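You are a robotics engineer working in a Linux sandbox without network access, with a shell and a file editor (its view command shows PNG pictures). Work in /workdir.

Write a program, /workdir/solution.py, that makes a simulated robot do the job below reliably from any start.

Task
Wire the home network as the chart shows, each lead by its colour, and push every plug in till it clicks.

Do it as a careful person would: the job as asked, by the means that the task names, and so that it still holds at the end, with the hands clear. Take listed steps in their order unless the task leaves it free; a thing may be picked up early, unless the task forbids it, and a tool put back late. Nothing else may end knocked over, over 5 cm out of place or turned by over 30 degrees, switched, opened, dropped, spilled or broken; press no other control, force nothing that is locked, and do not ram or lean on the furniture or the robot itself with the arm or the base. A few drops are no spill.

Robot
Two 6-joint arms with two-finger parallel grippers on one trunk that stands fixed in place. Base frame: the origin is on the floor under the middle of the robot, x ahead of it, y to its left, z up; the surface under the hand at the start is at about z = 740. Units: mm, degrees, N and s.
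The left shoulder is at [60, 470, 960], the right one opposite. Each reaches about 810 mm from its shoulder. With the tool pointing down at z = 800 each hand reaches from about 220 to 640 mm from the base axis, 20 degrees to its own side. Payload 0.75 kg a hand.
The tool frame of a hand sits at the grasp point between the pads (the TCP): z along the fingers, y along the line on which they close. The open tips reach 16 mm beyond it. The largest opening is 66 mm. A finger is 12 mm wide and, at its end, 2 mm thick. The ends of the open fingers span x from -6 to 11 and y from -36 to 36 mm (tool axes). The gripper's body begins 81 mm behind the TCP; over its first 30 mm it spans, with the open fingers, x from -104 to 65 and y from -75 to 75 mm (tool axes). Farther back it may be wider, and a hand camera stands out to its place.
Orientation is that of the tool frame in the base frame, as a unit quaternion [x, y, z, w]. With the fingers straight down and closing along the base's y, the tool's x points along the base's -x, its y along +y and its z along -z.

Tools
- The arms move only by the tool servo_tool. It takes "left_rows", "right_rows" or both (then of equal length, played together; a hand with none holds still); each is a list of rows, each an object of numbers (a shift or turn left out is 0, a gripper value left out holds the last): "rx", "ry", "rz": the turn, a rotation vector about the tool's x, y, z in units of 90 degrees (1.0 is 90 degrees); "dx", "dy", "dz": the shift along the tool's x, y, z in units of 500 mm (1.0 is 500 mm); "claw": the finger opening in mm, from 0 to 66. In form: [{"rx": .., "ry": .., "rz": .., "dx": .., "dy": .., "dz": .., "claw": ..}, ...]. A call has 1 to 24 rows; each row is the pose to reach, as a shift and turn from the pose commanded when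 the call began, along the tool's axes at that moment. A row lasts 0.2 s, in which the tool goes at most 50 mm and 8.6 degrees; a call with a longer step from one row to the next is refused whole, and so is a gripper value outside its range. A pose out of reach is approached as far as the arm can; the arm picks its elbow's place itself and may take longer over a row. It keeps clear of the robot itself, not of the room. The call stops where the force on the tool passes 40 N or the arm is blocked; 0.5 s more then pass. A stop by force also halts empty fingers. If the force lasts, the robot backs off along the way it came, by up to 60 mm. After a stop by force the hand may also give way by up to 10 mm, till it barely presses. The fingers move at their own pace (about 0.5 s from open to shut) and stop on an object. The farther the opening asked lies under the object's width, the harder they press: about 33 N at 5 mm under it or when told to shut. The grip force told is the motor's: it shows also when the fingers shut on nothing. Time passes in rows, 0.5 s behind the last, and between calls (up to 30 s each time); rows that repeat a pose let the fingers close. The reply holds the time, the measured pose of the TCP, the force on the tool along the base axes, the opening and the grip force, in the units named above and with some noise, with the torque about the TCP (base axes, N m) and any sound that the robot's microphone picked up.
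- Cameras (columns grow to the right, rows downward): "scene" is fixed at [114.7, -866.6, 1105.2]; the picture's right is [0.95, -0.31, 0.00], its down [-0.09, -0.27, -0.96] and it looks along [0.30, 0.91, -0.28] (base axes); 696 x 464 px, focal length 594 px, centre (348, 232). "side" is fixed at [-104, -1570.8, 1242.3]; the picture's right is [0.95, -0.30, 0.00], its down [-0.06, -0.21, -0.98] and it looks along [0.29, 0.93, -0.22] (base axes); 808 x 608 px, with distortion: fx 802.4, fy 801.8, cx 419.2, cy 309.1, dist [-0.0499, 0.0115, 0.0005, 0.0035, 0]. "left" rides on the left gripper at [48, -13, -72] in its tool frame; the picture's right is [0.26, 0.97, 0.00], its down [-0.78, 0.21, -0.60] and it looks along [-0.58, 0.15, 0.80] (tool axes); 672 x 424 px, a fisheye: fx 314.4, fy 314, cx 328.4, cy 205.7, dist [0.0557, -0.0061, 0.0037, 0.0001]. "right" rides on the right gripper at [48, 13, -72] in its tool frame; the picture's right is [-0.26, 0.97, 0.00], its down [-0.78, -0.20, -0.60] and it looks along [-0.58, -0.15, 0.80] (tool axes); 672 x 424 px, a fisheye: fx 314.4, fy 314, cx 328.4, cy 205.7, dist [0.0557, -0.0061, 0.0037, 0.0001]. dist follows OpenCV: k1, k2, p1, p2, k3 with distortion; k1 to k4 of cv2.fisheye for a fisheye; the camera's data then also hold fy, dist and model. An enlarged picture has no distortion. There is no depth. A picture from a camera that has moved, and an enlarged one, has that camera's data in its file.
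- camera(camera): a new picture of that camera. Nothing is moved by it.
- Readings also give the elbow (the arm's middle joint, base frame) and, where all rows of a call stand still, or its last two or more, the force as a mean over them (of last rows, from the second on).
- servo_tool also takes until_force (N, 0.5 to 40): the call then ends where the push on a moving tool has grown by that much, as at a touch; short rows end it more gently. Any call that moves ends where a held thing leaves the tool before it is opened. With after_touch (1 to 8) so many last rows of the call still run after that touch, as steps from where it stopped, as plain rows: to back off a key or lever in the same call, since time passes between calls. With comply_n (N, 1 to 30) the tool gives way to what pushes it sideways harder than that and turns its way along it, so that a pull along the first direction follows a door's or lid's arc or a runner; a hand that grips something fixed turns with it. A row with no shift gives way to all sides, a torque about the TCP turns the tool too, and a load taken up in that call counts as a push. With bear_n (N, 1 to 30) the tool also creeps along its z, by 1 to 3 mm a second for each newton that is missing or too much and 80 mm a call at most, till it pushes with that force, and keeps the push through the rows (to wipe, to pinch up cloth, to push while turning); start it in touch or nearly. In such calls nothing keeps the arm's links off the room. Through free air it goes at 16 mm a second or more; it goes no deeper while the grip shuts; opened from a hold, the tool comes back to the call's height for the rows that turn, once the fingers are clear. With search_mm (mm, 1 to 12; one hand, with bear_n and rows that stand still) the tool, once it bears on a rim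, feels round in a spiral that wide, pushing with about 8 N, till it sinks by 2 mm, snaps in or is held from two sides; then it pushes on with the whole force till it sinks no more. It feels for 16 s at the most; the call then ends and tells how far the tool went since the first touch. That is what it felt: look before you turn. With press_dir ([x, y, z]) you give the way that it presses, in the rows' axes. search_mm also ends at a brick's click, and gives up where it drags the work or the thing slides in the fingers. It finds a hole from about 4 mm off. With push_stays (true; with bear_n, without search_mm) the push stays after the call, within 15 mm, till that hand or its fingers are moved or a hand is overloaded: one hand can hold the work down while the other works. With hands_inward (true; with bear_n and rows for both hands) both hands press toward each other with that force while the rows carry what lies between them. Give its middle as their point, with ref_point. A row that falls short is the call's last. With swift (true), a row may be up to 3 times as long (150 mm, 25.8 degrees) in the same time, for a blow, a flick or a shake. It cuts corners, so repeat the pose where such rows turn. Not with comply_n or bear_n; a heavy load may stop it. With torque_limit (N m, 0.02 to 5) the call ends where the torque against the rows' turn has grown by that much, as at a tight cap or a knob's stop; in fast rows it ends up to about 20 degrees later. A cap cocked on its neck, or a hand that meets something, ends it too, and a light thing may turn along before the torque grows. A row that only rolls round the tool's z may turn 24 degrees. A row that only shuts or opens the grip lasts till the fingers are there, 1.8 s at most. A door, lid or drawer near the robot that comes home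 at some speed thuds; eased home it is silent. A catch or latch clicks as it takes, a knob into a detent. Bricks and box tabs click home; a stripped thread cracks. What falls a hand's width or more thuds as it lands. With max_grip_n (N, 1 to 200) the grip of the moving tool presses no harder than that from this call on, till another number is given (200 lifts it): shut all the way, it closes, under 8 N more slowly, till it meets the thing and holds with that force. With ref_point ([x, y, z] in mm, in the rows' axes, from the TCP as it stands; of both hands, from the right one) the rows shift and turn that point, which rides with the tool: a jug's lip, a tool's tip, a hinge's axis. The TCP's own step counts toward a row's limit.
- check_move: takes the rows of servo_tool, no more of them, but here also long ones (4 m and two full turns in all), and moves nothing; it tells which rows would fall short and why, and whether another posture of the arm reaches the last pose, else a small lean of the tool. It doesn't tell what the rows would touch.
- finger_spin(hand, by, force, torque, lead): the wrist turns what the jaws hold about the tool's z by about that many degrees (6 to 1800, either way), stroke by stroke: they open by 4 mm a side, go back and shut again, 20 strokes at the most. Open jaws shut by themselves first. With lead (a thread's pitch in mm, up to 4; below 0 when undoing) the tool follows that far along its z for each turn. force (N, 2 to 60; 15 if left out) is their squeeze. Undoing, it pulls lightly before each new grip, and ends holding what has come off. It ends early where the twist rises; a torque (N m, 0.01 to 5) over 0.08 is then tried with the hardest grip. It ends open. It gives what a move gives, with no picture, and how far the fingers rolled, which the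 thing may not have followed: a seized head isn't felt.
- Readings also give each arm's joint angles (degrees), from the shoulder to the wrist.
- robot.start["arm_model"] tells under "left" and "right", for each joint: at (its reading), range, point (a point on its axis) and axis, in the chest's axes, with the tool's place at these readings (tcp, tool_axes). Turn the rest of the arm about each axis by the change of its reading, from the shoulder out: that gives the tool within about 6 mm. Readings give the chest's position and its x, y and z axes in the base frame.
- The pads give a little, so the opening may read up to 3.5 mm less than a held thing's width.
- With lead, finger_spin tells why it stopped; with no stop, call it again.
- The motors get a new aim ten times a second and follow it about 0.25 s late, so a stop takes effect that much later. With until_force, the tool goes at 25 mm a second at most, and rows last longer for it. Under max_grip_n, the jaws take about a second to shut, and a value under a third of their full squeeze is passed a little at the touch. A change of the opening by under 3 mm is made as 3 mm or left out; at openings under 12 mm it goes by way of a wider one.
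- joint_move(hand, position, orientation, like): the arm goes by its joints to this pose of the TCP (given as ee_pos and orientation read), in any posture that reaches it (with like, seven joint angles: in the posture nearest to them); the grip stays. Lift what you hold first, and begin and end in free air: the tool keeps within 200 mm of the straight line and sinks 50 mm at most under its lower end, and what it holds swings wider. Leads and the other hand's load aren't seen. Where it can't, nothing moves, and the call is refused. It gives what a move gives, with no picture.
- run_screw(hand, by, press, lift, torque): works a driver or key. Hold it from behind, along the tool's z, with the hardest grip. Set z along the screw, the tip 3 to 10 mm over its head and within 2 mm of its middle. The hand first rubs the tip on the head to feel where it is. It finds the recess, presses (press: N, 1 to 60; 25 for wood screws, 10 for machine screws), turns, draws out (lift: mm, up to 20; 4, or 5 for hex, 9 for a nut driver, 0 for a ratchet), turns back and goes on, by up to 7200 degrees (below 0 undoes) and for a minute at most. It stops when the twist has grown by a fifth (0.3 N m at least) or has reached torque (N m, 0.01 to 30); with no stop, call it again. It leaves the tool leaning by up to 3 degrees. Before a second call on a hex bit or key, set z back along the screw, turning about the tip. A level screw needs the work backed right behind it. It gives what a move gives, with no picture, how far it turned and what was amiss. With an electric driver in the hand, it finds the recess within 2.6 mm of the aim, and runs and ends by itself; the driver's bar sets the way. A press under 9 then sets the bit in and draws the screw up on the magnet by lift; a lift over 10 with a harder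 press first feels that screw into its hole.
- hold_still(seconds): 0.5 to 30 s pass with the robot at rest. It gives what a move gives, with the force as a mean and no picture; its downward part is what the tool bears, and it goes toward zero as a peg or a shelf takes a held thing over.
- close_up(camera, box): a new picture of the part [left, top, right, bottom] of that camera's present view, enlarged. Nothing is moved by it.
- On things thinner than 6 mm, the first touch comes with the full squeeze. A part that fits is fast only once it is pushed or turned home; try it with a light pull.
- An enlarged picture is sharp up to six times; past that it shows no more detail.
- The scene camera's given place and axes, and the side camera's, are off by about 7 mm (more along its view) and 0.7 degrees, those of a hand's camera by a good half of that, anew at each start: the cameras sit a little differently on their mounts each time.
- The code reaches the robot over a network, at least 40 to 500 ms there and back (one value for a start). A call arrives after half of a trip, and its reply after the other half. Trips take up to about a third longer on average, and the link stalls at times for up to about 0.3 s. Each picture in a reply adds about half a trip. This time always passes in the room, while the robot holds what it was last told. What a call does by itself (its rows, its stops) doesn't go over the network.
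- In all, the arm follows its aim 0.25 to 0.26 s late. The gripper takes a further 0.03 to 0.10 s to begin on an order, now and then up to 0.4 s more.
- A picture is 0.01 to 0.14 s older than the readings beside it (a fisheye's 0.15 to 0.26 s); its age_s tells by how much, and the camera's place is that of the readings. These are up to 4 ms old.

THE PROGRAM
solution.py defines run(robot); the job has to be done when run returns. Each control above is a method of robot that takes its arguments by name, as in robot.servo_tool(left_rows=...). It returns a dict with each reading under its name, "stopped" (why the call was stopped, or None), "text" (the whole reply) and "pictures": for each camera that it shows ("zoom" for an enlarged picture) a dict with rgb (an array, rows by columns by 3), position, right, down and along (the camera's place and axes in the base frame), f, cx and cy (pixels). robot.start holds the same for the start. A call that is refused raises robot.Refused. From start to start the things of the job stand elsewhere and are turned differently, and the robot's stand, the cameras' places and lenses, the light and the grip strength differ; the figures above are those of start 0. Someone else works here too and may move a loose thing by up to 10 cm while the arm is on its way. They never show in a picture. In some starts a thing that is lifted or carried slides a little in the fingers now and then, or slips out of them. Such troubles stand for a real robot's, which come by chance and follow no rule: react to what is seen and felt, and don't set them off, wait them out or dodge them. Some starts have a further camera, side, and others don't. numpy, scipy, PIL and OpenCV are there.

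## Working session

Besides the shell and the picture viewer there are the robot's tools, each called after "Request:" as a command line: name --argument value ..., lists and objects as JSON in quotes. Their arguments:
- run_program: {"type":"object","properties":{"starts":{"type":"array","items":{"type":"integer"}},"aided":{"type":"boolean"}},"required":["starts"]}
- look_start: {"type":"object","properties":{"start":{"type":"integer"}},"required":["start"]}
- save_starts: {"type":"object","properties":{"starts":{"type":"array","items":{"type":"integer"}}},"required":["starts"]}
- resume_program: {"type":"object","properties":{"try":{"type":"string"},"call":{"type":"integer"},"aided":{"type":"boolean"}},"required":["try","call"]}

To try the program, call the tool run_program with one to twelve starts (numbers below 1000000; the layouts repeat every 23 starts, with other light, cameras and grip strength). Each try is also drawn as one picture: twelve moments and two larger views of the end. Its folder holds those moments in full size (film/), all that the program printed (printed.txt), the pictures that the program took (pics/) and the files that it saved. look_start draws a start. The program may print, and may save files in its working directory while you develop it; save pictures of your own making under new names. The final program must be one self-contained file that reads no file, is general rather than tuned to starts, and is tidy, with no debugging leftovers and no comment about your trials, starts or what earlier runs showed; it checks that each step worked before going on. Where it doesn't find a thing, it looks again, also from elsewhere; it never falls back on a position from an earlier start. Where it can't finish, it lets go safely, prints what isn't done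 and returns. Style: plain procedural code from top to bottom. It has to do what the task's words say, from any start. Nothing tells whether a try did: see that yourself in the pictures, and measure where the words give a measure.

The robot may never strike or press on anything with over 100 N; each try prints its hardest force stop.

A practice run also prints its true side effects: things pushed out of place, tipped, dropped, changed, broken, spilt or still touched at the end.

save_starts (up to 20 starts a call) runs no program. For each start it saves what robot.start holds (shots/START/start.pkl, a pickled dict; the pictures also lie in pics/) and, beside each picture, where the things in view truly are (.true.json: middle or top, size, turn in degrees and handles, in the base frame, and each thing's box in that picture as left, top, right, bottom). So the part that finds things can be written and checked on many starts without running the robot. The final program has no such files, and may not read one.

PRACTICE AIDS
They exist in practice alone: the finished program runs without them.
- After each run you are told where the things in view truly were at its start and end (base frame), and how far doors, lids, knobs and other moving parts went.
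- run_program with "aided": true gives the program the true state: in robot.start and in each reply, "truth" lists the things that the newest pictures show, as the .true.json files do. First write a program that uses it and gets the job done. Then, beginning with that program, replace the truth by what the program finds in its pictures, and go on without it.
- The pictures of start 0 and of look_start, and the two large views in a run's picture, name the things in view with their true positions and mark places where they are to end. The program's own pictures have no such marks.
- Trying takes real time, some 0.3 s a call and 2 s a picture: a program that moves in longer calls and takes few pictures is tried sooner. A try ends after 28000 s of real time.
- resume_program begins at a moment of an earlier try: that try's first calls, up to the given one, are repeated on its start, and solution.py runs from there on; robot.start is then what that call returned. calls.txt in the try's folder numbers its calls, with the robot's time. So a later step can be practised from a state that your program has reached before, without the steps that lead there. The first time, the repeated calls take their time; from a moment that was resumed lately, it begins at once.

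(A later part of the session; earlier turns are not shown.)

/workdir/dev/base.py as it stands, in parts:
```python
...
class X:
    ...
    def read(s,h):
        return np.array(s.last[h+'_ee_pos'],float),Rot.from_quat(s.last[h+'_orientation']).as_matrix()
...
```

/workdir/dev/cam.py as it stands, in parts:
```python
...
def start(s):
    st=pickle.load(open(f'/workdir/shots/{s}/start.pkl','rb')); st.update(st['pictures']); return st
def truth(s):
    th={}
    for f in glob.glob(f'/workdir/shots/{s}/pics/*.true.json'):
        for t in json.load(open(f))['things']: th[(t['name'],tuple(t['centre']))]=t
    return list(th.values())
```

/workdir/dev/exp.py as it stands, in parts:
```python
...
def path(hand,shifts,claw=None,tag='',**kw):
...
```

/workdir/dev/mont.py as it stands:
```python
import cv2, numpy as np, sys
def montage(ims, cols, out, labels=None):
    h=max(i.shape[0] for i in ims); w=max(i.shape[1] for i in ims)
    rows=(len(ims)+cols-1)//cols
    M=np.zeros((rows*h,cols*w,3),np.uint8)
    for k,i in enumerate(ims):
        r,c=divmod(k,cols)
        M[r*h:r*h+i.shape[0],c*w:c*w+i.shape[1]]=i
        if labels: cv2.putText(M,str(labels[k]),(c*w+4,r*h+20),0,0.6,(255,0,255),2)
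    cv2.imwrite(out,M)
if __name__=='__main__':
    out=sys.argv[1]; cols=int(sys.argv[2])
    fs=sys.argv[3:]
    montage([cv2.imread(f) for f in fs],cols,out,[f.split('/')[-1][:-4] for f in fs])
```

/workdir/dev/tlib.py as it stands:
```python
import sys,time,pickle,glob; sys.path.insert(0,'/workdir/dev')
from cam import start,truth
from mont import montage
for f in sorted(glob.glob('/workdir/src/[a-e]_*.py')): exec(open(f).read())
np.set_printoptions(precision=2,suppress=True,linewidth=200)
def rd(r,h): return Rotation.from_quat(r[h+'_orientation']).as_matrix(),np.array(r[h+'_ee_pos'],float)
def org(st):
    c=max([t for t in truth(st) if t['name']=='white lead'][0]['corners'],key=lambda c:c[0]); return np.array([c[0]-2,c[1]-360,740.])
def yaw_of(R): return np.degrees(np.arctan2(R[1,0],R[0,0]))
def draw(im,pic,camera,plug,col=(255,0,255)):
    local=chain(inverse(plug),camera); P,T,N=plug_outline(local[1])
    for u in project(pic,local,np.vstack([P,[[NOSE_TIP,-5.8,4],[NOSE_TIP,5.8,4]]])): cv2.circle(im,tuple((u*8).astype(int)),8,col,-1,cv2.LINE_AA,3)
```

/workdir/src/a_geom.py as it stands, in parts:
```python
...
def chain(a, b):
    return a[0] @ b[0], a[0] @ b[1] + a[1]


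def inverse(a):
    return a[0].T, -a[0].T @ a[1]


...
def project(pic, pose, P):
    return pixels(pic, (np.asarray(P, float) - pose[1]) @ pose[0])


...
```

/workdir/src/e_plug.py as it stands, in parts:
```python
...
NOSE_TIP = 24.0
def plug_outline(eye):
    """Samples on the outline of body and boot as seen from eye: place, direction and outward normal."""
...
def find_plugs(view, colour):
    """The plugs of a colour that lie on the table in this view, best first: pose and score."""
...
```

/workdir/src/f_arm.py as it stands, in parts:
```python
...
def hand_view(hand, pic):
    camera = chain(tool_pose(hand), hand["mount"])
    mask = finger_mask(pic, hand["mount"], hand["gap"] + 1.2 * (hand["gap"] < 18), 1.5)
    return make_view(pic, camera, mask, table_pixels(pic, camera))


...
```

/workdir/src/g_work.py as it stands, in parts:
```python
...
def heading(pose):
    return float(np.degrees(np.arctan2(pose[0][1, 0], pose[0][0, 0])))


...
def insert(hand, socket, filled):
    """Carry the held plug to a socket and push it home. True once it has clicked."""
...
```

```bash
cd /workdir && sed -n '125,198p;404,415p;453,480p' runs/010_start0/log.txt | cut -c1-420
```

```text
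 [80] > insert right 5 [0]
  [81] . r d [87.5 24.2  8.2] at [-70.4 -79.8  88.6] nose [-42.9 -79.7  75.7] [ 0.5 -0.8 -0.2] F [-3.1 -3.9  0.9] gap 13.8    [-28  49  72]
  [82] . r d [ -1.9   4.7 -14.4] at [-72.7 -74.6  74.5] nose [-45.3 -74.7  61.5] [ 0.2 -0.6 -0.3] F [-2.1 -2.3  1.4] gap 13.8    [-28  49  73]
  [84] look pic 20 right True (190, 0.95) [-521.1  -41.2 -741.8] [-2.1 -0.2  0.9]
   [84] fit pic 21 red <[ 2.3 -0.1 12.9] [  -0.3 -152.3   -0.1]> 0.95 
  [84] held True <[-69.2 -73.5  62.1] [ 0.3 -0.  -0.1]> TRUE [-69. -73.  62.] h0.0 t90
  [84] < fit_to_insert True
  [85] . r d [ 31.3  -1.3 -28.1] at [-43.3 -70.2  46.5] nose [-15.3 -70.1  34.1] [ 0.3 -0.1  0.2] F [-2.3 -2.6  0.9] gap 13.8    [-28  48  70]
  [86] . r d [ 1.3 -4.8 -0. ] at [-40.9 -73.4  43.6] nose [-12.9 -73.3  31.2] [ 0.6 -0.1  0. ] F [ 1.   1.8 -0.6] gap 13.8    [-28  47  70]
  [87] . r d [-1.  -1.6  2.9] at [-43.2 -76.1  39.8] nose [-15.3 -76.   27.1] [0.1 0.3 0.1] F [ 2.7  3.  -1.2] gap 13.8    [-28  47  70]
  [89] look pic 22 right True (118, 0.9) [-521.3  -41.6 -741.9] [-2.3 -0.   0.9]
   [89] fit pic 23 red <[ 2.3 -0.  12.7] [  -0.2 -152.4   -0.2]> 0.94 
  [89] held True <[-39.6 -76.6  27.3] [-0.1  0.4  0. ]> TRUE [-40. -77.  27.] h0.0 t90
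  [89] < fit_to_insert True
  [90] . r d [4.6 1.6 5.6] at [-41.9 -78.6  40.9] nose [-14.1 -78.7  28.3] [-0.6  0.5  0.1] F [-0.7 -1.4 -1.7] gap 13.8    [-27  48  69]
  [91] . r d [3.  3.6 4.5] at [-38.2 -73.8  51.1] nose [-10.4 -73.8  38.6] [-0.2  0.2  0.1] F [-1.9 -2.6 -1.1] gap 13.8    [-27  49  68]
  [92] . r d [ 2.4 -1.1 -5.6] at [-33.6 -73.4  52.8] nose [ -5.7 -73.4  40.5] [ 0.2 -0.1 -0. ] F [-1.9 -4.2  0.5] gap 13.8    [-27  49  68]
  [93] . r d [ 0.7 -1.6 -7.5] at [-33.7 -72.8  45.5] nose [ -5.8 -72.7  33.1] [0.3 0.  0.2] F [-1.7 -1.6  1.6] gap 13.8    [-27  48  68]
  [94] . r d [ 3.3 -2.3 -0.1] at [-28.7 -76.9  44.9] nose [ -0.8 -77.   32.5] [ 0.3  0.  -0.1] F [-2.5 -2.5  0.7] gap 13.8    [-27  48  68]
  [95] . r d [-1.7  2.   0.5] at [-28.1 -76.   45.9] nose [ -0.2 -76.   33.6] [ 0.4 -0.1 -0.1] F [-3.4 -4.4  1. ] gap 13.8    [-27  48  68]
  [96] . r d [-2.3  1.  -0.6] at [-30.  -73.9  45.9] nose [ -2.1 -73.9  33.7] [ 0.5 -0.2 -0.2] F [0.1 0.1 0.3] gap 13.8    [-27  48  69]
  [97] . r d [ 0.1 -1.1 -0.7] at [-30.1 -74.   45.6] nose [ -2.2 -74.   33.4] [ 0.5 -0.2 -0.2] F [0.6 0.5 1.5] gap 13.8    [-27  48  69]
  [98] . r d [ 0.2 -1.  -0.4] at [-31.5 -75.5  42.2] nose [ -3.6 -75.5  29.8] [0.3 0.  0. ] F [ 1.4  1.1 -0.1] gap 13.8    [-27  47  69]
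  [99] . r d [2.2 0.5 3.2] at [-31.8 -76.3  42. ] nose [ -4.  -76.3  29.6] [0.1 0.1 0.1] F [-1.2 -1.4 -0.3] gap 13.8    [-27  48  68]
  [100] . r d [2.5 1.3 3.4] at [-29.  -74.1  48.2] nose [ -1.1 -74.   35.9] [ 0.2 -0.1  0.2] F [-3.5 -3.2  0.7] gap 13.8    [-26  49  68]
  [100] > push_home right False
   [101] . r d [0. 0. 0.] at [-27.9 -66.3  47.3] nose [ -0.2 -66.   34.6] [0.3 0.6 0.7] F [-10.8  -6.7   1.9] gap 13.8 {'bear_n': 8, 'comply_n': 3}   [-25  50  66]
  [101] < push_home False
  [102] . r d [-6. -0. -0.] at [-28.1 -67.9  43.8] nose [ -0.4 -67.5  31.2] [-0.   0.5  1. ] F [1.3 2.2 0.5] gap 13.8    [-25  49  66]
  [103] . r d [-17.9   0.5  10.1] at [-39.2 -78.8  43.3] nose [-11.5 -79.1  30.5] [-0.8  0.8 -0.2] F [ 3.5  4.2 -1.8] gap 13.8    [-27  49  69]
  [104] . r d [-2.7  3.8  3.1] at [-41.5 -75.1  46.3] nose [-13.6 -75.1  34.1] [-0.  -0.3  0. ] F [ 3.3  3.9 -0.7] gap 13.8    [-28  47  70]
  [106] look pic 24 right True (158, 0.94) [-521.4  -41.5 -741.6] [-2.3  0.2  1. ]
   [106] fit pic 25 red <[ 2.3 -0.1 12.7] [   0.1 -152.5   -0.1]> 0.94 
  [106] held True <[-37.7 -75.   34.3] [ 0.1 -0.2 -0. ]> TRUE [-38. -75.  34.] h0.0 t90
  [106] < fit_to_insert True
  [107] . r d [ 2.8  0.  -1.3] at [-40.7 -74.1  48.6] nose [-12.8 -73.9  36.5] [ 0.3 -0.3  0.3] F [-0.6 -0.9 -2. ] gap 13.8    [-28  47  70]
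  [108] . r d [ 1.9 -0.9 -3.3] at [-38.1 -72.4  52.4] nose [-10.2 -72.   40.3] [ 0.7 -0.3  0.5] F [-2.8 -2.  -0.2] gap 13.8    [-27  47  69]
  [109] . r d [ 2.3 -2.9 -7.3] at [-34.2 -73.   52.6] nose [ -6.2 -72.6  40.6] [ 1.3 -0.7  0.3] F [0.4 0.7 0.3] gap 13.8    [-28  47  69]
  [110] . r d [ 1.3 -2.4 -7.7] at [-31.6 -73.3  48.3] nose [ -3.6 -72.8  36.5] [ 1.7 -1.   0.4] F [0.5 0.9 1.4] gap 13.8    [-28  46  70]
  [111] . r d [ 1.1 -2.2 -3.5] at [-30.7 -75.4  45. ] nose [ -2.7 -74.9  33.2] [ 1.7 -1.   0.4] F [-0.1  0.4  0.6] gap 13.8    [-28  45  70]
  [111] > push_home right False
   [112] . r d [0. 0. 0.] at [-28.2 -71.5  38.9] nose [ -0.4 -70.9  26.7] [ 1.3 -0.1  0.6] F [-10.5  -6.7   3.1] gap 13.8 {'bear_n': 8, 'comply_n': 3}   [-27  46  68]
  [112] < push_home False
  [113] . r d [-6. -0. -0.] at [-28.2 -71.8  37. ] nose [ -0.3 -71.1  24.9] [ 1.3 -0.3  0.9] F [0.  1.9 0.4] gap 13.8    [-27  46  68]
  [114] . r d [-17.9   0.5  10.2] at [-40.1 -82.1  33.9] nose [-12.3 -82.1  21.5] [ 0.1  0.2 -0. ] F [ 3.7  4.6 -1.9] gap 13.8    [-28  45  71]
  [115] . r d [-1.7  7.2 12.3] at [-44.  -77.2  42.9] nose [-16.2 -77.4  30.6] [-0.2  0.  -0.2] F [ 1.  2. -1.] gap 13.8    [-28  47  71]
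  [116] . r d [2.2 2.2 3.4] at [-41.6 -75.   48.6] nose [-13.7 -75.1  36.4] [-0.1 -0.2 -0.1] F [ 0.3 -0.6 -2.7] gap 13.8    [-28  48  70]
  [117] . r d [-0.2  0.  -2.3] at [-41.4 -74.7  49.1] nose [-13.5 -74.7  37. ] [-0.  -0.3 -0. ] F [ 0.7  0.3 -0.9] gap 13.8    [-28  48  70]
  [119] look pic 26 right True (170, 0.95) [-521.5  -41.3 -741.6] [-2.3  0.3  0.9]
   [119] fit pic 27 red <[ 2.3 -0.1 12.7] [   0.1 -152.6   -0.2]> 0.92 
  [119] held True <[-37.7 -74.5  36.8] [ 0.  -0.3 -0.2]> TRUE [-38. -75.  37.] h0.0 t91
  [119] < fit_to_insert True
  [120] . r d [ 2.7 -0.4 -3.8] at [-40.  -70.7  54.5] nose [-12.2 -70.4  42.3] [ 0.6 -0.2  0.5] F [-2.7 -2.9 -0.7] gap 13.8    [-27  48  69]
  [121] . r d [ 1.3 -4.2 -9.2] at [-36.2 -71.6  53.3] nose [ -8.3 -71.2  41.3] [ 1.2 -0.7  0.3] F [1.3 1.4 1. ] gap 13.8    [-28  47  69]
  [122] . r d [ 0.3 -3.7 -8.3] at [-34.8 -75.   47.9] nose [ -6.8 -74.6  36. ] [ 1.5 -0.9  0.3] F [-0.2 -0.2  1. ] gap 13.8    [-28  45  70]
  [123] . r d [ 1.8 -0.4 -3. ] at [-34.5 -76.7  43.5] nose [ -6.6 -76.4  31.5] [ 1.2 -0.7  0.2] F [ 0.  -1.3  0.9] gap 13.8    [-28  45  70]
  [124] . r d [4.1 1.4 1.5] at [-30.7 -76.9  41.8] nose [ -2.8 -76.6  29.7] [ 0.9 -0.6  0.4] F [-1.9 -3.6  0.4] gap 13.8    [-28  45  69]
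  [125] . r d [0.3 1.6 3.3] at [-30.1 -76.2  43.9] nose [ -2.2 -75.9  31.8] [ 1.  -0.6  0.3] F [-2.8 -4.4  2.3] gap 13.8    [-28  46  69]
  [126] . r d [-0.3  0.9  1.2] at [-29.6 -75.8  45.2] nose [ -1.7 -75.6  33.1] [ 1.  -0.6  0.2] F [-2.8 -4.8  0.6] gap 13.8    [-28  46  69]
  [126] > push_home right True
   [127] . r d [0. 0. 0.] at [-21.4 -74.5  44.1] nose [  6.1 -74.6  31.1] [-0.2  1.4 -0. ] F [0.6 1.7 6. ] gap 13.8 {'bear_n': 10, 'search_mm': 3} STOP stopped in row 6 (right hand): it sank and bears again, or is held from two sides; the commanded pose is now the measured one ['the right tool went since the first touch: [5.3, -0.1, 0.5]', 'stopped in row 6 (right hand): it sank and bears again, or is held from two s
   [128] . r d [0. 0. 0.] at [-20.9 -74.6  44.1] nose [  6.4 -74.8  30.7] [-0.2  2.1 -0.2] F [-5.5 -1.4  6.4] gap 13.8 {'bear_n': 8, 'comply_n': 3}   [-23  51  64]
   [129] . r d [0. 0. 0.] at [-19.9 -75.1  44.2] nose [  7.3 -75.1  30.6] [-0.2  2.7  0.3] F [-8.5 -0.9  6.5] gap 13.9 {'bear_n': 13, 'comply_n': 3}   [-22  52  62]
   [130] . r d [0. 0. 0.] at [-16.8 -75.8  44.2] nose [ 10.2 -75.4  30.2] [-0.5  3.5  1.1] F [-10.1  -0.7   5.4] gap 13.9 {'bear_n': 18, 'comply_n': 3}   [-21  52  60]
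   [131] . r d [0. 0. 0.] at [-12.9 -76.   44.4] nose [ 13.8 -75.5  29.9] [-0.7  4.6  1.4] F [-19.5  -5.8   8.6] gap 13.9 {'bear_n': 24, 'comply_n': 3}  ['heard: snap'] [-19  54  58]
  [131] < push_home True
 [131] < insert True
 [132] . r d [0. 0. 0.] at [ -8.6 -76.9  45.6] nose [ 18.2 -75.9  31.3] [-0.3  4.   2.2] F [-13.2   1.3   0.9] gap 25.3    [-19  53  57]
 [133] . r d [-8.4  0.8 59.2] at [-12.5 -80.9  48.2]  F [-0.2  0.3 -0.9] gap 25.0  STOP stopped in row 5 (right hand): the force on the tool passed its limit at 40 N (the readings are from after the stop); the commanded pose is now the measured one ['stops so far: 1, the hardest at 40 N', 'stopped in row 5 (right hand): the force on the tool passed its limit at 40 N (the readings are from after the stop); the command
 [134] . r d [ 1.   1.6 71.8] at [-14.1 -88.3 103. ]  F [ 0.4  0.6 -1.1] gap 28.0   ['stops so far: 1, the hardest at 40 N'] [-18  61  53]
 [135] . r d [ 1.4  7.2 17.1] at [ -8.5 -83.3 131. ]  F [-0.5 -1.  -1.1] gap 28.0   ['stops so far: 1, the hardest at 40 N'] [-17  65  51]
 [136] . r d [-168.7 -259.5  204.9] at [-235.2 -350.3  249.5]  F [3. 1. 0.] gap 28.0   ['stops so far: 1, the hardest at 40 N'] [ 0 74 34]
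 [137] . r d [0. 0. 0.] at [-236.  -350.7  249.5]  F [2.4 2.  0.1] gap 65.9   ['stops so far: 1, the hardest at 40 N'] [ 0 74 34]
[137] < work_on filled [0, 5]
  [285] > push_home left False
   [286] . l d [0. 0. 0.] at [-18.7  74.5  45.3] nose [ 6.4 75.  32.7] [0.6 0.7 0.7] F [-8.5  7.3  6.1] gap 13.8 {'bear_n': 8, 'comply_n': 3}  ['stops so far: 1, the hardest at 40 N'] [-22  47  55]
   [287] . l d [0. 0. 0.] at [-17.3  74.8  45.6] nose [ 7.6 75.1 32.6] [0.8 1.5 0.2] F [-14.3   7.9   2.5] gap 13.8 {'bear_n': 13, 'comply_n': 3}  ['stops so far: 1, the hardest at 40 N'] [-21  48  53]
   [288] . l d [0. 0. 0.] at [-15.5  74.9  45.4] nose [ 9.2 75.1 32.1] [ 1.1  2.2 -0.2] F [-20.1   9.2   4.8] gap 13.8 {'bear_n': 18, 'comply_n': 3}  ['stops so far: 1, the hardest at 40 N'] [-20  50  52]
   [289] . l d [0. 0. 0.] at [-11.7  75.2  45.3] nose [12.7 75.2 31.5] [ 1.1  3.3 -0.8] F [-24.3  12.1   0.9] gap 13.9 {'bear_n': 24, 'comply_n': 3}  ['heard: snap', 'stops so far: 1, the hardest at 40 N'] [-19  51  49]
  [289] < push_home True
 [289] < insert True
 [290] . l d [0. 0. 0.] at [-8.1 73.7 47.9] nose [16.5 73.5 34.4] [ 0.6  2.6 -1. ] F [-16.5   4.8  -0.7] gap 25.3   ['stops so far: 1, the hardest at 40 N'] [-19  51  49]
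 [291] . l d [-6.  -2.4 59.5] at [-11.6  82.   54.5]  F [ 14.9 -19.7 -12. ] gap 26.2   ['stops so far: 1, the hardest at 40 N'] [-18  54  47]
 [292] . l d [ 0.8 -0.4 65.5] at [-14.8  80.4  58. ]  F [ 1.9 -1.6 -0.1] gap 25.0  STOP stopped in row 3 (left hand): the arm was blocked (hand on something outside); the commanded pose is now the measured one ['stops so far: 2, the hardest at 40 N', 'stopped in row 3 (left hand): the arm was blocked (hand on something outside); the commanded pose is now the measured one'] [-18  56  47]
 [293] . l d [0. 0. 0.] at [-14.9  80.5  57.8]  F [0.5 0.3 0.1] gap 65.9   ['stops so far: 2, the hardest at 40 N'] [-18  56  47]
[293] < work_on filled [0, 5, 8, 1, 2]
 [323] > insert right 6 [0,5,8,1,2]
  [324] . r d [ 25.2 251.5   4.7] at [ -59.1 -184.7   92.3] nose [ -35.9 -184.7   80. ] [ 0.  -0.8 -0. ] F [-2.4 -3.3 -0.1] gap 13.8   ['stops so far: 2, the hardest at 40 N'] [-6 52 46]
  [325] . r d [ -8.9   4.9 -18.7] at [ -63.7 -176.5   78.8] nose [ -40.4 -176.5   66.6] [ 0.5 -1.  -0.2] F [-0.9  0.   0.9] gap 13.8   ['stops so far: 2, the hardest at 40 N'] [-7 50 48]
  [326] . r d [-4.4 -3.5 -5.2] at [ -67.7 -179.8   70.8] nose [ -44.4 -179.8   58.6] [ 0.4 -1.  -0.3] F [1.2 0.2 0.8] gap 13.8   ['stops so far: 2, the hardest at 40 N'] [-7 48 48]
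  [328] look pic 74 right True (82, 0.95) [-523.3  -40.8 -741.3] [-1.9  0.5  1.3]
   [328] fit pic 75 blue <[ 3.4 -0.  13. ] [  -0.  -170.8   -0.4]> 0.97 
  [328] held True <[ -70.7 -181.1   57.1] [ 0.4 -1.1 -0.5]> TRUE [ -71. -181.   57.] h-1.0 t92
  [328] < fit_to_insert True
  [329] . r d [ 32.6   1.4 -23.7] at [ -41.1 -181.8   45.7] nose [ -18.3 -181.7   32.4] [-0.4 -0.2  0.4] F [-2.9 -3.4 -0.2] gap 13.8   ['stops so far: 2, the hardest at 40 N'] [-6 50 44]
  [330] . r d [4.4 1.7 1.7] at [ -37.4 -178.9   46.9] nose [ -14.6 -178.7   33.6] [-0.4 -0.2  0.5] F [-3.2 -2.8 -0.5] gap 13.8   ['stops so far: 2, the hardest at 40 N'] [-6 51 44]
  [332] look pic 76 right True (79, 0.92) [-523.   -40.4 -740.9] [-1.7  0.5  1.2]
   [332] fit pic 77 blue <[ 3.4 -0.  13.2] [  -0.2 -171.4   -0.4]> 1.0 
  [332] held True <[ -38.2 -178.5   33.8] [-0.1 -0.8  0.6]> TRUE [ -38. -179.   34.] h0.0 t91
  [332] < fit_to_insert True
  [333] . r d [ 3.4 -1.6 -0.9] at [ -32.7 -180.4   46.3] nose [ -10.1 -180.4   32.7] [-0.2  0.3 -0. ] F [-3.6 -3.1  1. ] gap 13.8   ['stops so far: 2, the hardest at 40 N'] [-5 53 43]
  [334] . r d [2.1 0.4 0.3] at [ -31.3 -179.3   46.5] nose [  -8.7 -179.2   32.9] [-0.1  0.3  0.1] F [-3.8 -2.4  0.1] gap 13.8   ['stops so far: 2, the hardest at 40 N'] [-5 53 43]
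  [335] . r d [ 3.7 -0.8  0.1] at [ -27.4 -180.5   46.7] nose [  -4.8 -180.5   33.1] [-0.1  0.3 -0. ] F [-3.  -2.9  0.3] gap 13.8   ['stops so far: 2, the hardest at 40 N'] [-5 53 42]
  [336] . r d [ 2.3  0.5 -0.1] at [ -25.1 -179.6   46.2] nose [  -2.5 -179.6   32.5] [-0.2  0.4  0.1] F [-3.3 -2.9  0.3] gap 13.8   ['stops so far: 2, the hardest at 40 N'] [-5 54 42]
  [337] . r d [ 0.  -0.4  0.5] at [ -24.3 -180.5   46.4] nose [  -1.7 -180.5   32.7] [-0.2  0.4  0.1] F [-1.7 -2.  -0.1] gap 13.8   ['stops so far: 2, the hardest at 40 N'] [-5 54 42]
  [337] > push_home right False
   [338] . r d [0. 0. 0.] at [ -15.9 -180.5   46.4] nose [   6.5 -180.6   32.5] [-0.6  0.9 -0.1] F [-10.4  -6.8   4.4] gap 13.8 {'bear_n': 8, 'comply_n': 3}  ['stops so far: 2, the hardest at 40 N'] [-4 56 41]
   [339] . r d [0. 0. 0.] at [ -14.7 -180.4   46.6] nose [   7.5 -180.5   32.3] [-0.9  2.1  0.1] F [-15.8  -7.3   2.4] gap 13.8 {'bear_n': 13, 'comply_n': 3}  ['stops so far: 2, the hardest at 40 N'] [-4 58 40]
   [340] . r d [0. 0. 0.] at [ -13.9 -181.3   45.9] nose [   8.9 -180.5   32.6] [ 1.  -0.4  1.2] F [-7.4  1.4  4.4] gap 13.8 {'bear_n': 18, 'comply_n': 3}  ['stops so far: 2, the hardest at 40 N'] [-4 53 40]
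   [341] . r d [0. 0. 0.] at [ -14.3 -180.3   46.6] nose [   8.  -180.3   32.5] [ 0.   1.4 -0. ] F [-1.1 -1.1  7.7] gap 13.8 {'bear_n': 24, 'comply_n': 3} STOP stopped in row 5 (right hand): the force on the tool passed its limit at 42 N (the readings are from after the stop); the commanded pose is now the measured one ['stops so far: 3, the hardest at 42 N', 'stopped in row 5 (right hand): the force on the tool pass
   [342] . r d [0. 0. 0.] at [ -15.3 -180.4   47.2] nose [   6.5 -180.5   32.4] [-1.1  3.4  0.3] F [-4.1 -2.5  5.3] gap 13.8 {'bear_n': 30, 'comply_n': 3} STOP stopped in row 5 (right hand): the force on the tool passed its limit at 44 N (the readings are from after the stop); the commanded pose is now the measured one ['stops so far: 4, the hardest at 44 N', 'stopped in row 5 (right hand): the force on the tool pass
    [342] cpu 41.754667013
```

View /workdir/runs/010_start0/film.png

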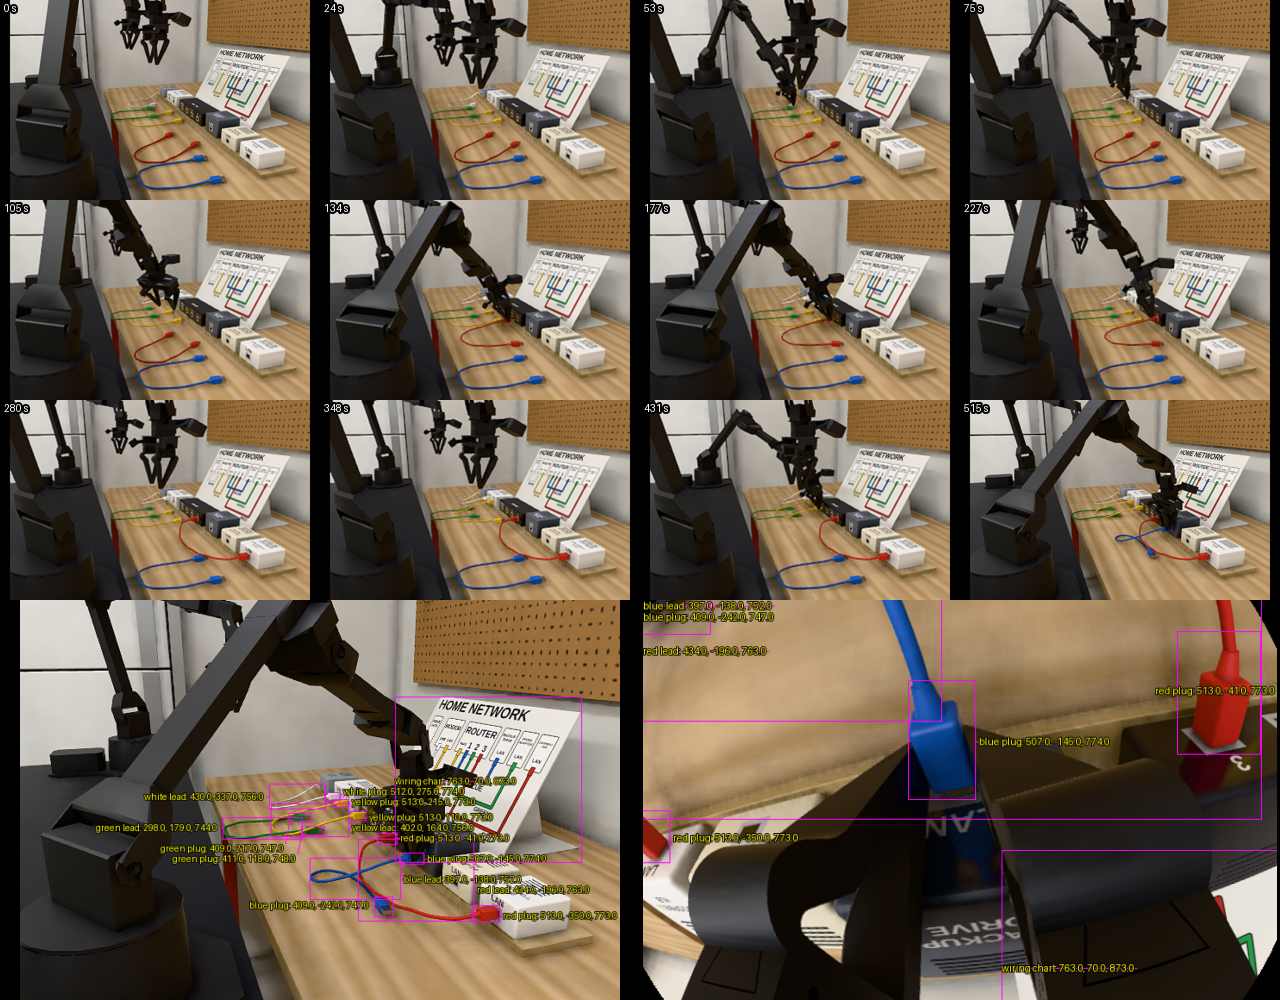

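```bash
cd /workdir && cat > dev/show.py <<'EOF'
import sys,pickle,cv2,numpy as np,glob
sys.path.insert(0,'/workdir/dev')
from mont import montage
run=glob.glob(f'/workdir/runs/{sys.argv[1]}*')[0]; L=pickle.load(open(f'{run}/log.pkl','rb'))['pics']
idx=[int(a) for a in sys.argv[3:]]
def im(p):
    a=cv2.imdecode(p['jpg'],1)[:,:,::-1] if 'jpg' in p else p['rgb'][:,:,::-1]
    s=min(672/a.shape[1],520/a.shape[0],1); return cv2.resize(a,None,fx=s,fy=s,interpolation=cv2.INTER_AREA)
montage([im(L[i]) for i in idx],int(sys.argv[2]),'/workdir/viz/a.png',[f"{i} {L[i]['tag']}" for i in idx])
EOF
python3 dev/show.py 010 2 0 1 2 3
python3 - <<'EOF'
import sys; sys.path.insert(0,'/workdir/dev')
from tlib import *
for s in range(23):
    t=[t for t in truth(s) if 'chart' in t['name']]
    print(s,org(s),[(x['centre'],x.get('size'),x.get('yaw'),x.get('tilt')) for x in t], sorted(set(x['name'] for x in truth(s)))[:0])
print(sorted(set(x['name'] for x in truth(0))))
EOF
```

```text
0 [525.  35. 740.] [] []
1 [525. -15. 740.] [] []
2 [525.  35. 740.] [] []
3 [525.  35. 740.] [] []
4 [525. -15. 740.] [] []
5 [525. -15. 740.] [] []
6 [525.  85. 740.] [] []
7 [475.  35. 740.] [] []
8 [525.  85. 740.] [] []
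9 [525.  35. 740.] [] []
10 [525.  35. 740.] [] []
11 [525. 135. 740.] [] []
12 [475.  85. 740.] [([753.0, -24.0, 873.0], [420.0, 193.0, 265.0], -92.0, 0)] []
13 [525.  35. 740.] [] []
14 [525.  35. 740.] [] []
15 [525.  35. 740.] [] []
16 [525. -65. 740.] [] []
17 [525.  85. 740.] [] []
18 [475.  85. 740.] [([706.0, 201.0, 873.0], [420.0, 193.0, 265.0], -92.0, 0)] []
19 [525.  35. 740.] [] []
20 [525. -15. 740.] [] []
21 [525.  35. 740.] [] []
22 [525.  35. 740.] [([788.0, 161.0, 873.0], [420.0, 193.0, 265.0], -99.0, 0)] []
['blue lead', 'blue plug', 'green lead', 'green plug', 'red lead', 'red plug', 'white lead', 'white plug', 'yellow lead', 'yellow plug']
```

View /workdir/viz/a.png

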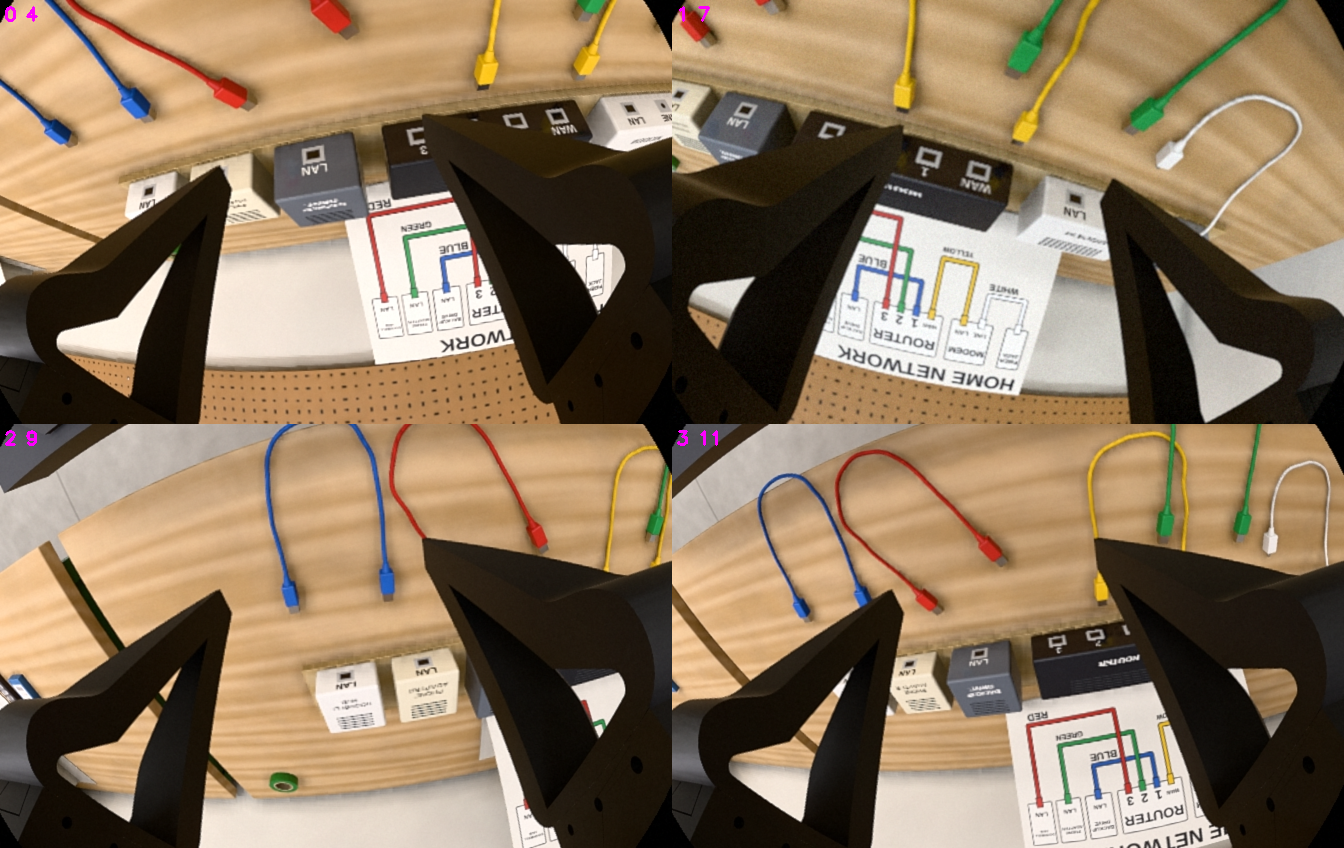

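```bash
cd /workdir && python3 - <<'EOF'
import sys; sys.path.insert(0,'/workdir/dev')
from tlib import *
ims=[]
for s in range(24):
    im=cv2.imread(f'shots/{s}/pics/000_scene.png'); ims.append(cv2.resize(im,(348,232),interpolation=cv2.INTER_AREA))
montage(ims,5,'viz/a.png',list(range(24)))
for s in range(23):
    import json
    T=json.load(open(f'shots/{s}/pics/000_scene.true.json'))['things']
    out=[]
    for f in glob.glob(f'shots/{s}/pics/*.true.json'):
        out+=[(t['centre'],t['yaw']) for t in json.load(open(f))['things'] if 'chart' in t['name']]
    print(s,out[:1],start(s)['pictures']['scene']['position'],'side' in start(s)['pictures'])
EOF
```

```text
0 [] [ 114.7 -866.6 1105.2] True
1 [] [  20.1 -844.3 1168.1] True
2 [] [ 126.2 -850.9 1081.6] True
3 [] [ 276.5 -876.3 1080.8] True
4 [] [  86.2 -902.2 1102.8] True
5 [] [ 219.3 -908.3 1064.1] True
6 [] [ 107.6 -801.3 1085.3] True
7 [] [ 245.8 -861.8 1164.3] True
8 [] [ 155.6 -601.  1494.5] True
9 [] [  63.9 -745.4 1292.3] True
10 [] [   2.9 -760.9 1201.3] True
11 [] [ 591.   626.1 1697.6] True
12 [([753.0, -24.0, 873.0], -92.0)] [ 214.2 -701.5 1379.4] True
13 [] [ 167.7 -867.5 1077.9] True
14 [] [ 116.8 -849.5 1110.8] True
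15 [] [ 272.6 -847.4 1212.8] True
16 [] [ 129.4 -960.7 1143.6] True
17 [] [ 305.2 -804.1 1181.3] True
18 [([706.0, 201.0, 873.0], -92.0)] [ 186.8 -832.7 1089.8] True
19 [] [ -18.  -760.2 1245.7] True
20 [] [ -36.9 -844.3 1205.7] True
21 [] [ 298.8 -915.2 1106.1] True
22 [([788.0, 161.0, 873.0], -99.0)] [-303.9 -461.1 1270.5] True
```

View /workdir/viz/a.png

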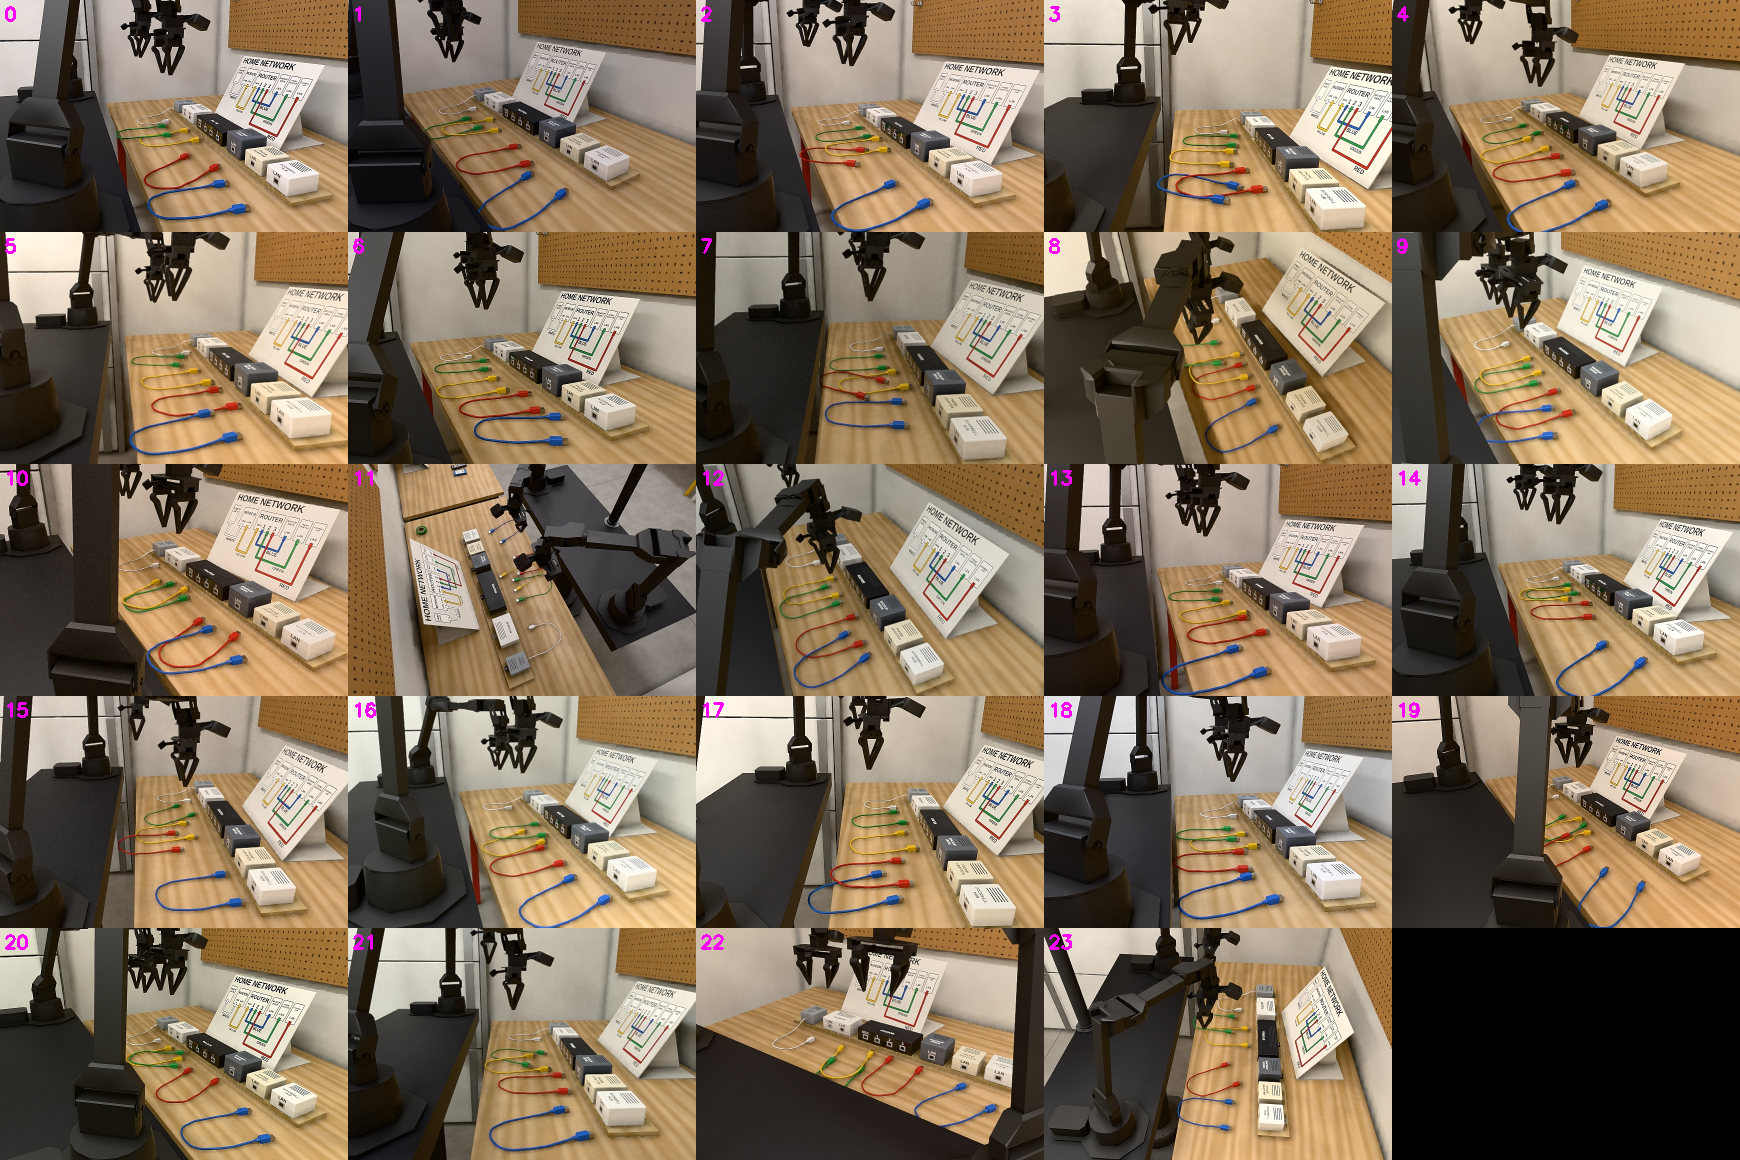

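```bash
cd /workdir && sed -n '345,350p;27,46p' runs/010_start0/log.txt | cut -c1-200; python3 dev/show.py 010 2 54 55 60 61
```

```text
 [17] > pick_up left white@[-83.1 237.1   7.6] h10 22 False []
  [18] . l d [169.3 -10.5 -91.3] at [-111.4  235.4  122.2]  F [-1.4  1.3  0.8] gap 65.9    [-28  39  66]
  [19] . l d [  6.2  -2.8 -47.3] at [-100.4  230.6   79.5]  F [ 0.5 -0.8  0.8] gap 65.9    [-35  31  73]
  [20] . l d [-5.8  2.4 -4.8] at [-104.7  234.4   74.3]  F [-0.6 -1.   0.9] gap 65.9    [-36  30  74]
  [22] look pic 6 left True (91, 0.93) [-526.7  -30.4 -740.4] [-2.3  0.6  3.5]
  [22] fit pic 7 white <[-83.6 236.8   8.5] [-0.6 -0.4  7.2]> 0.99 TRUE [-85. 236.   7.] h8.0 t90
  [22] grip [0.00,[-1.0, 1.5, 30.0]]
  [23] . l d [0. 0. 0.] at [-103.9  237.2   74. ]  F [0.7 0.6 1.2] gap 30.1    [-36  30  75]
  [24] . l d [ 18.1  -1.4 -32.6] at [-88.9 239.3  39.9]  F [-2.3  0.8  1.1] gap 30.1    [-38  26  71]
  [25] . l d [ 3.8 -2.6  2. ] at [-83.8 235.   42.3]  F [-2.1  1.9  0.8] gap 30.1    [-37  26  70]
  [26] fit pic 8 white <[-85.1 237.    7.9] [-0.2  0.4  7.3]> 0.97 TRUE [-85. 236.   7.] h8.0 t90
  [27] . l d [ -2.7   1.9 -13.5] at [-83.2 236.5  31. ]  F [-1.2 -0.2  1.4] gap 30.1    [-39  25  73]
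  [28] . l d [-3.3  0.3 -2.2] at [-84.9 238.1  28.9]  F [ 1.  -0.4  0.7] gap 30.1    [-41  25  74]
  [29] . l d [-1.6 -1.3 -0.1] at [-87.2 236.5  28.2]  F [ 0.6 -0.9  1.3] gap 30.1    [-41  25  74]
  [30] . l d [ 0.7  0.3 -8.4] at [-87.2 235.2  21.1]  F [ 0.5 -0.3  1.8] gap 30.1    [-42  23  76]
  [31] . l d [ 0.7  1.6 -1.3] at [-86.2 237.   19.9]  F [1.1 0.  0.9] gap 30.1    [-43  23  76]
  [32] . l d [0. 0. 0.] at [-85.9 237.4  19.7]  F [-0.1  0.1  5. ] gap 13.8    [-43  23  76]
  [33] . l d [ 0.2 -0.1 12. ] at [-89.1 239.1  20.3] nose [-64.3 242.3   7.7] [0.5 1.3 7. ] F [ 1.4 -1.2 -2. ] gap 13.8    [-41  24  74]
  [34] . l d [ 0.3 -0.2 50. ] at [-92.4 239.2  68.8] nose [-67.7 242.3  56.1] [0.7 1.6 6.8] F [ 0.  -0.7 -2.4] gap 13.8    [-32  30  64]
 [34] < pick_up True
 [241] > pick_up left yellow@[-48.1  -7.    7.6] h-20 22 False [0,5,8,1]
  [242] . l d [  95.3 -331.9  -75.7] at [-80.1  -0.1 117.2]  F [-2.6  3.5  1. ] gap 65.9   ['stops so far: 1, the hardest at 40 N'] [-16  51  38]
  [243] . l d [ 10.1   1.1 -42.4] at [-69.5   0.4  76. ]  F [-2.8  3.3  0. ] gap 65.9   ['stops so far: 1, the hardest at 40 N'] [-17  47  38]
  [245] look pic 54 left True (124, 0.9) [-524.2  -32.2 -740.3] [-2.2  1.2  3. ]
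 [245] < pick_up False
 [246] . l d [ 0.9 -1.  43.7] at [-66.8   3.8 101.1]  F [ 0.   0.3 -1.8] gap 65.9   ['stops so far: 1, the hardest at 40 N'] [-16  52  36]
```

View /workdir/viz/a.png

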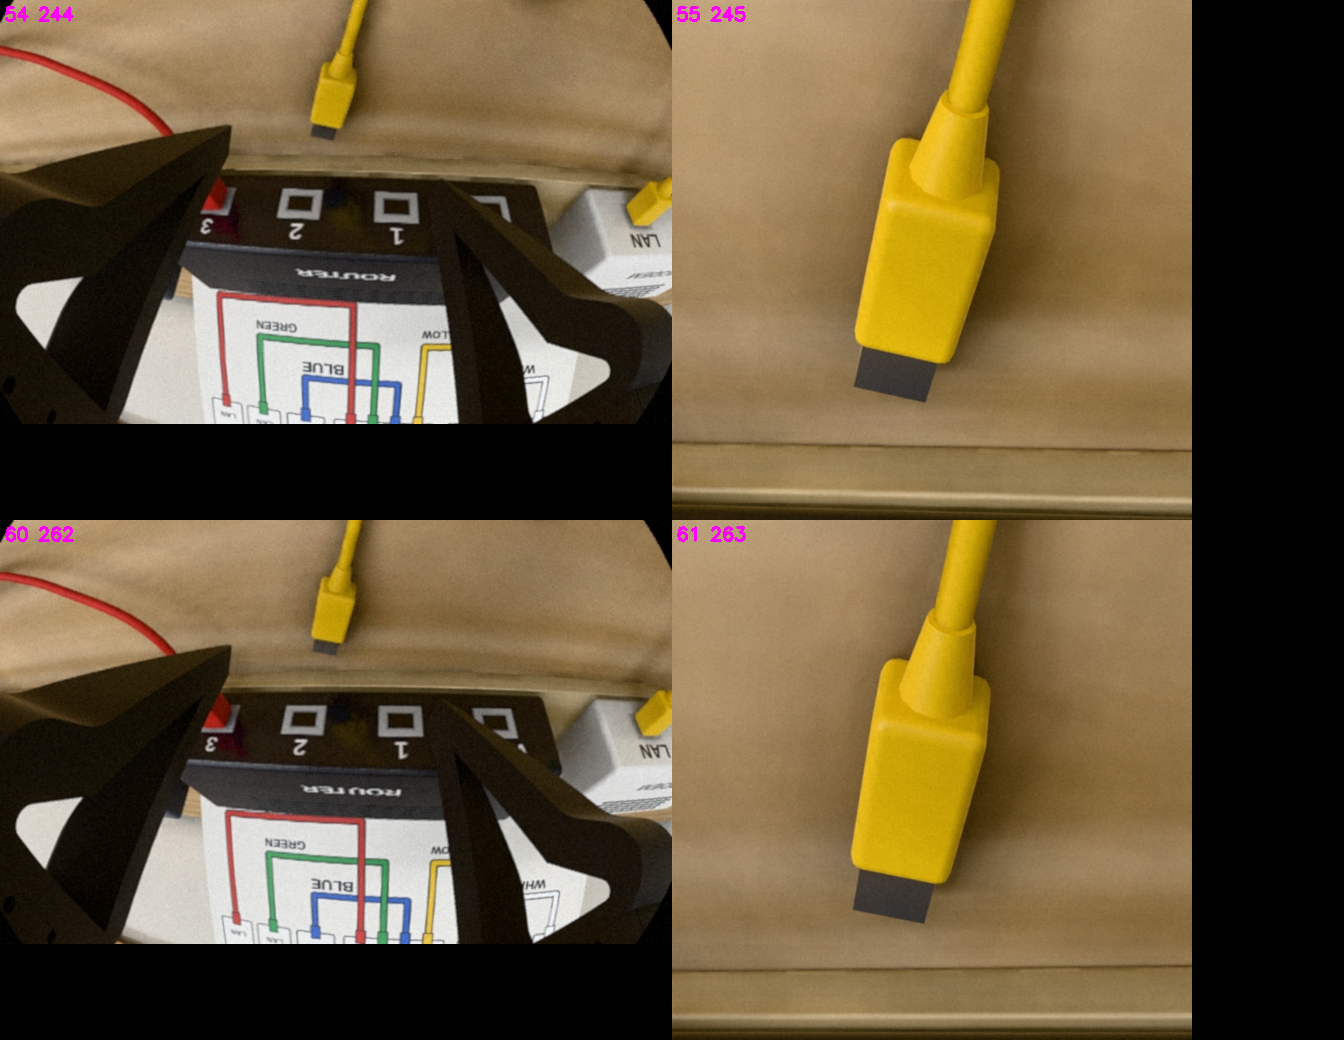

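```bash
cd /workdir && cat > dev/tlib.py <<'EOF'
import sys,time,pickle,glob; sys.path.insert(0,'/workdir/dev')
from cam import start,truth
from mont import montage
for f in sorted(glob.glob('/workdir/src/[a-z]_*.py')): exec(open(f).read())
np.set_printoptions(precision=2,suppress=True,linewidth=200)
def rd(r,h): return Rotation.from_quat(r[h+'_orientation']).as_matrix(),np.array(r[h+'_ee_pos'],float)
def org(st):
    c=max([t for t in truth(st) if t['name']=='white lead'][0]['corners'],key=lambda c:c[0]); return np.array([c[0]-2,c[1]-360,740.])
def yaw_of(R): return np.degrees(np.arctan2(R[1,0],R[0,0]))
def draw(im,pic,camera,plug,col=(255,0,255)):
    local=chain(inverse(plug),camera); P,T,N=plug_outline(local[1])
    for u in project(pic,local,np.vstack([P,[[NOSE_TIP,-5.8,4],[NOSE_TIP,5.8,4]]])): cv2.circle(im,tuple((u*8).astype(int)),8,col,-1,cv2.LINE_AA,3)
def load(run):
    return pickle.load(open(glob.glob(f'/workdir/runs/{run}*')[0]+'/log.pkl','rb'))
def pic_of(p):
    q=dict(p); q['rgb']=cv2.imdecode(p['jpg'],1); return q
def hand_of(p):
    return dict(name=p['cam'],mount=p['mount'],gap=p['gap'],read=p['tool'],turn=np.eye(3),shift=np.zeros(3),held=p['held'],colour=p['colour'])
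def view_of(p): return hand_view(hand_of(p),pic_of(p))
EOF
python3 - <<'EOF'
import sys; sys.path.insert(0,'/workdir/dev')
from tlib import *
L=load('010')['pics']
ims=[]
for i in (54,60,55):
    v=view_of(L[i]); print([(f['pose'][1],round(heading(f['pose'])),round(f['score'],2),round(f['share'],2)) for f in find_plugs(v,'yellow')])
    ims.append(cv2.cvtColor(np.clip(v['soft']['yellow']*200+50,0,255).astype(np.uint8),cv2.COLOR_GRAY2BGR))
    ims.append(cv2.cvtColor(np.clip(v['hue']['yellow']*200+50,0,255).astype(np.uint8),cv2.COLOR_GRAY2BGR))
montage(ims,2,'viz/a.png')
EOF
```

```text
[(array([-47.71,  -6.68,   7.84]), -19, 1.11, 0.44), (array([-80.69,   8.55,   7.44]), 160, 0.47, 0.32)]
[(array([-48.  ,  -6.6 ,   7.94]), -20, 1.08, 0.57)]
[(array([-48.12,  -6.56,   7.25]), -16, 1.17, 0.98)]
```

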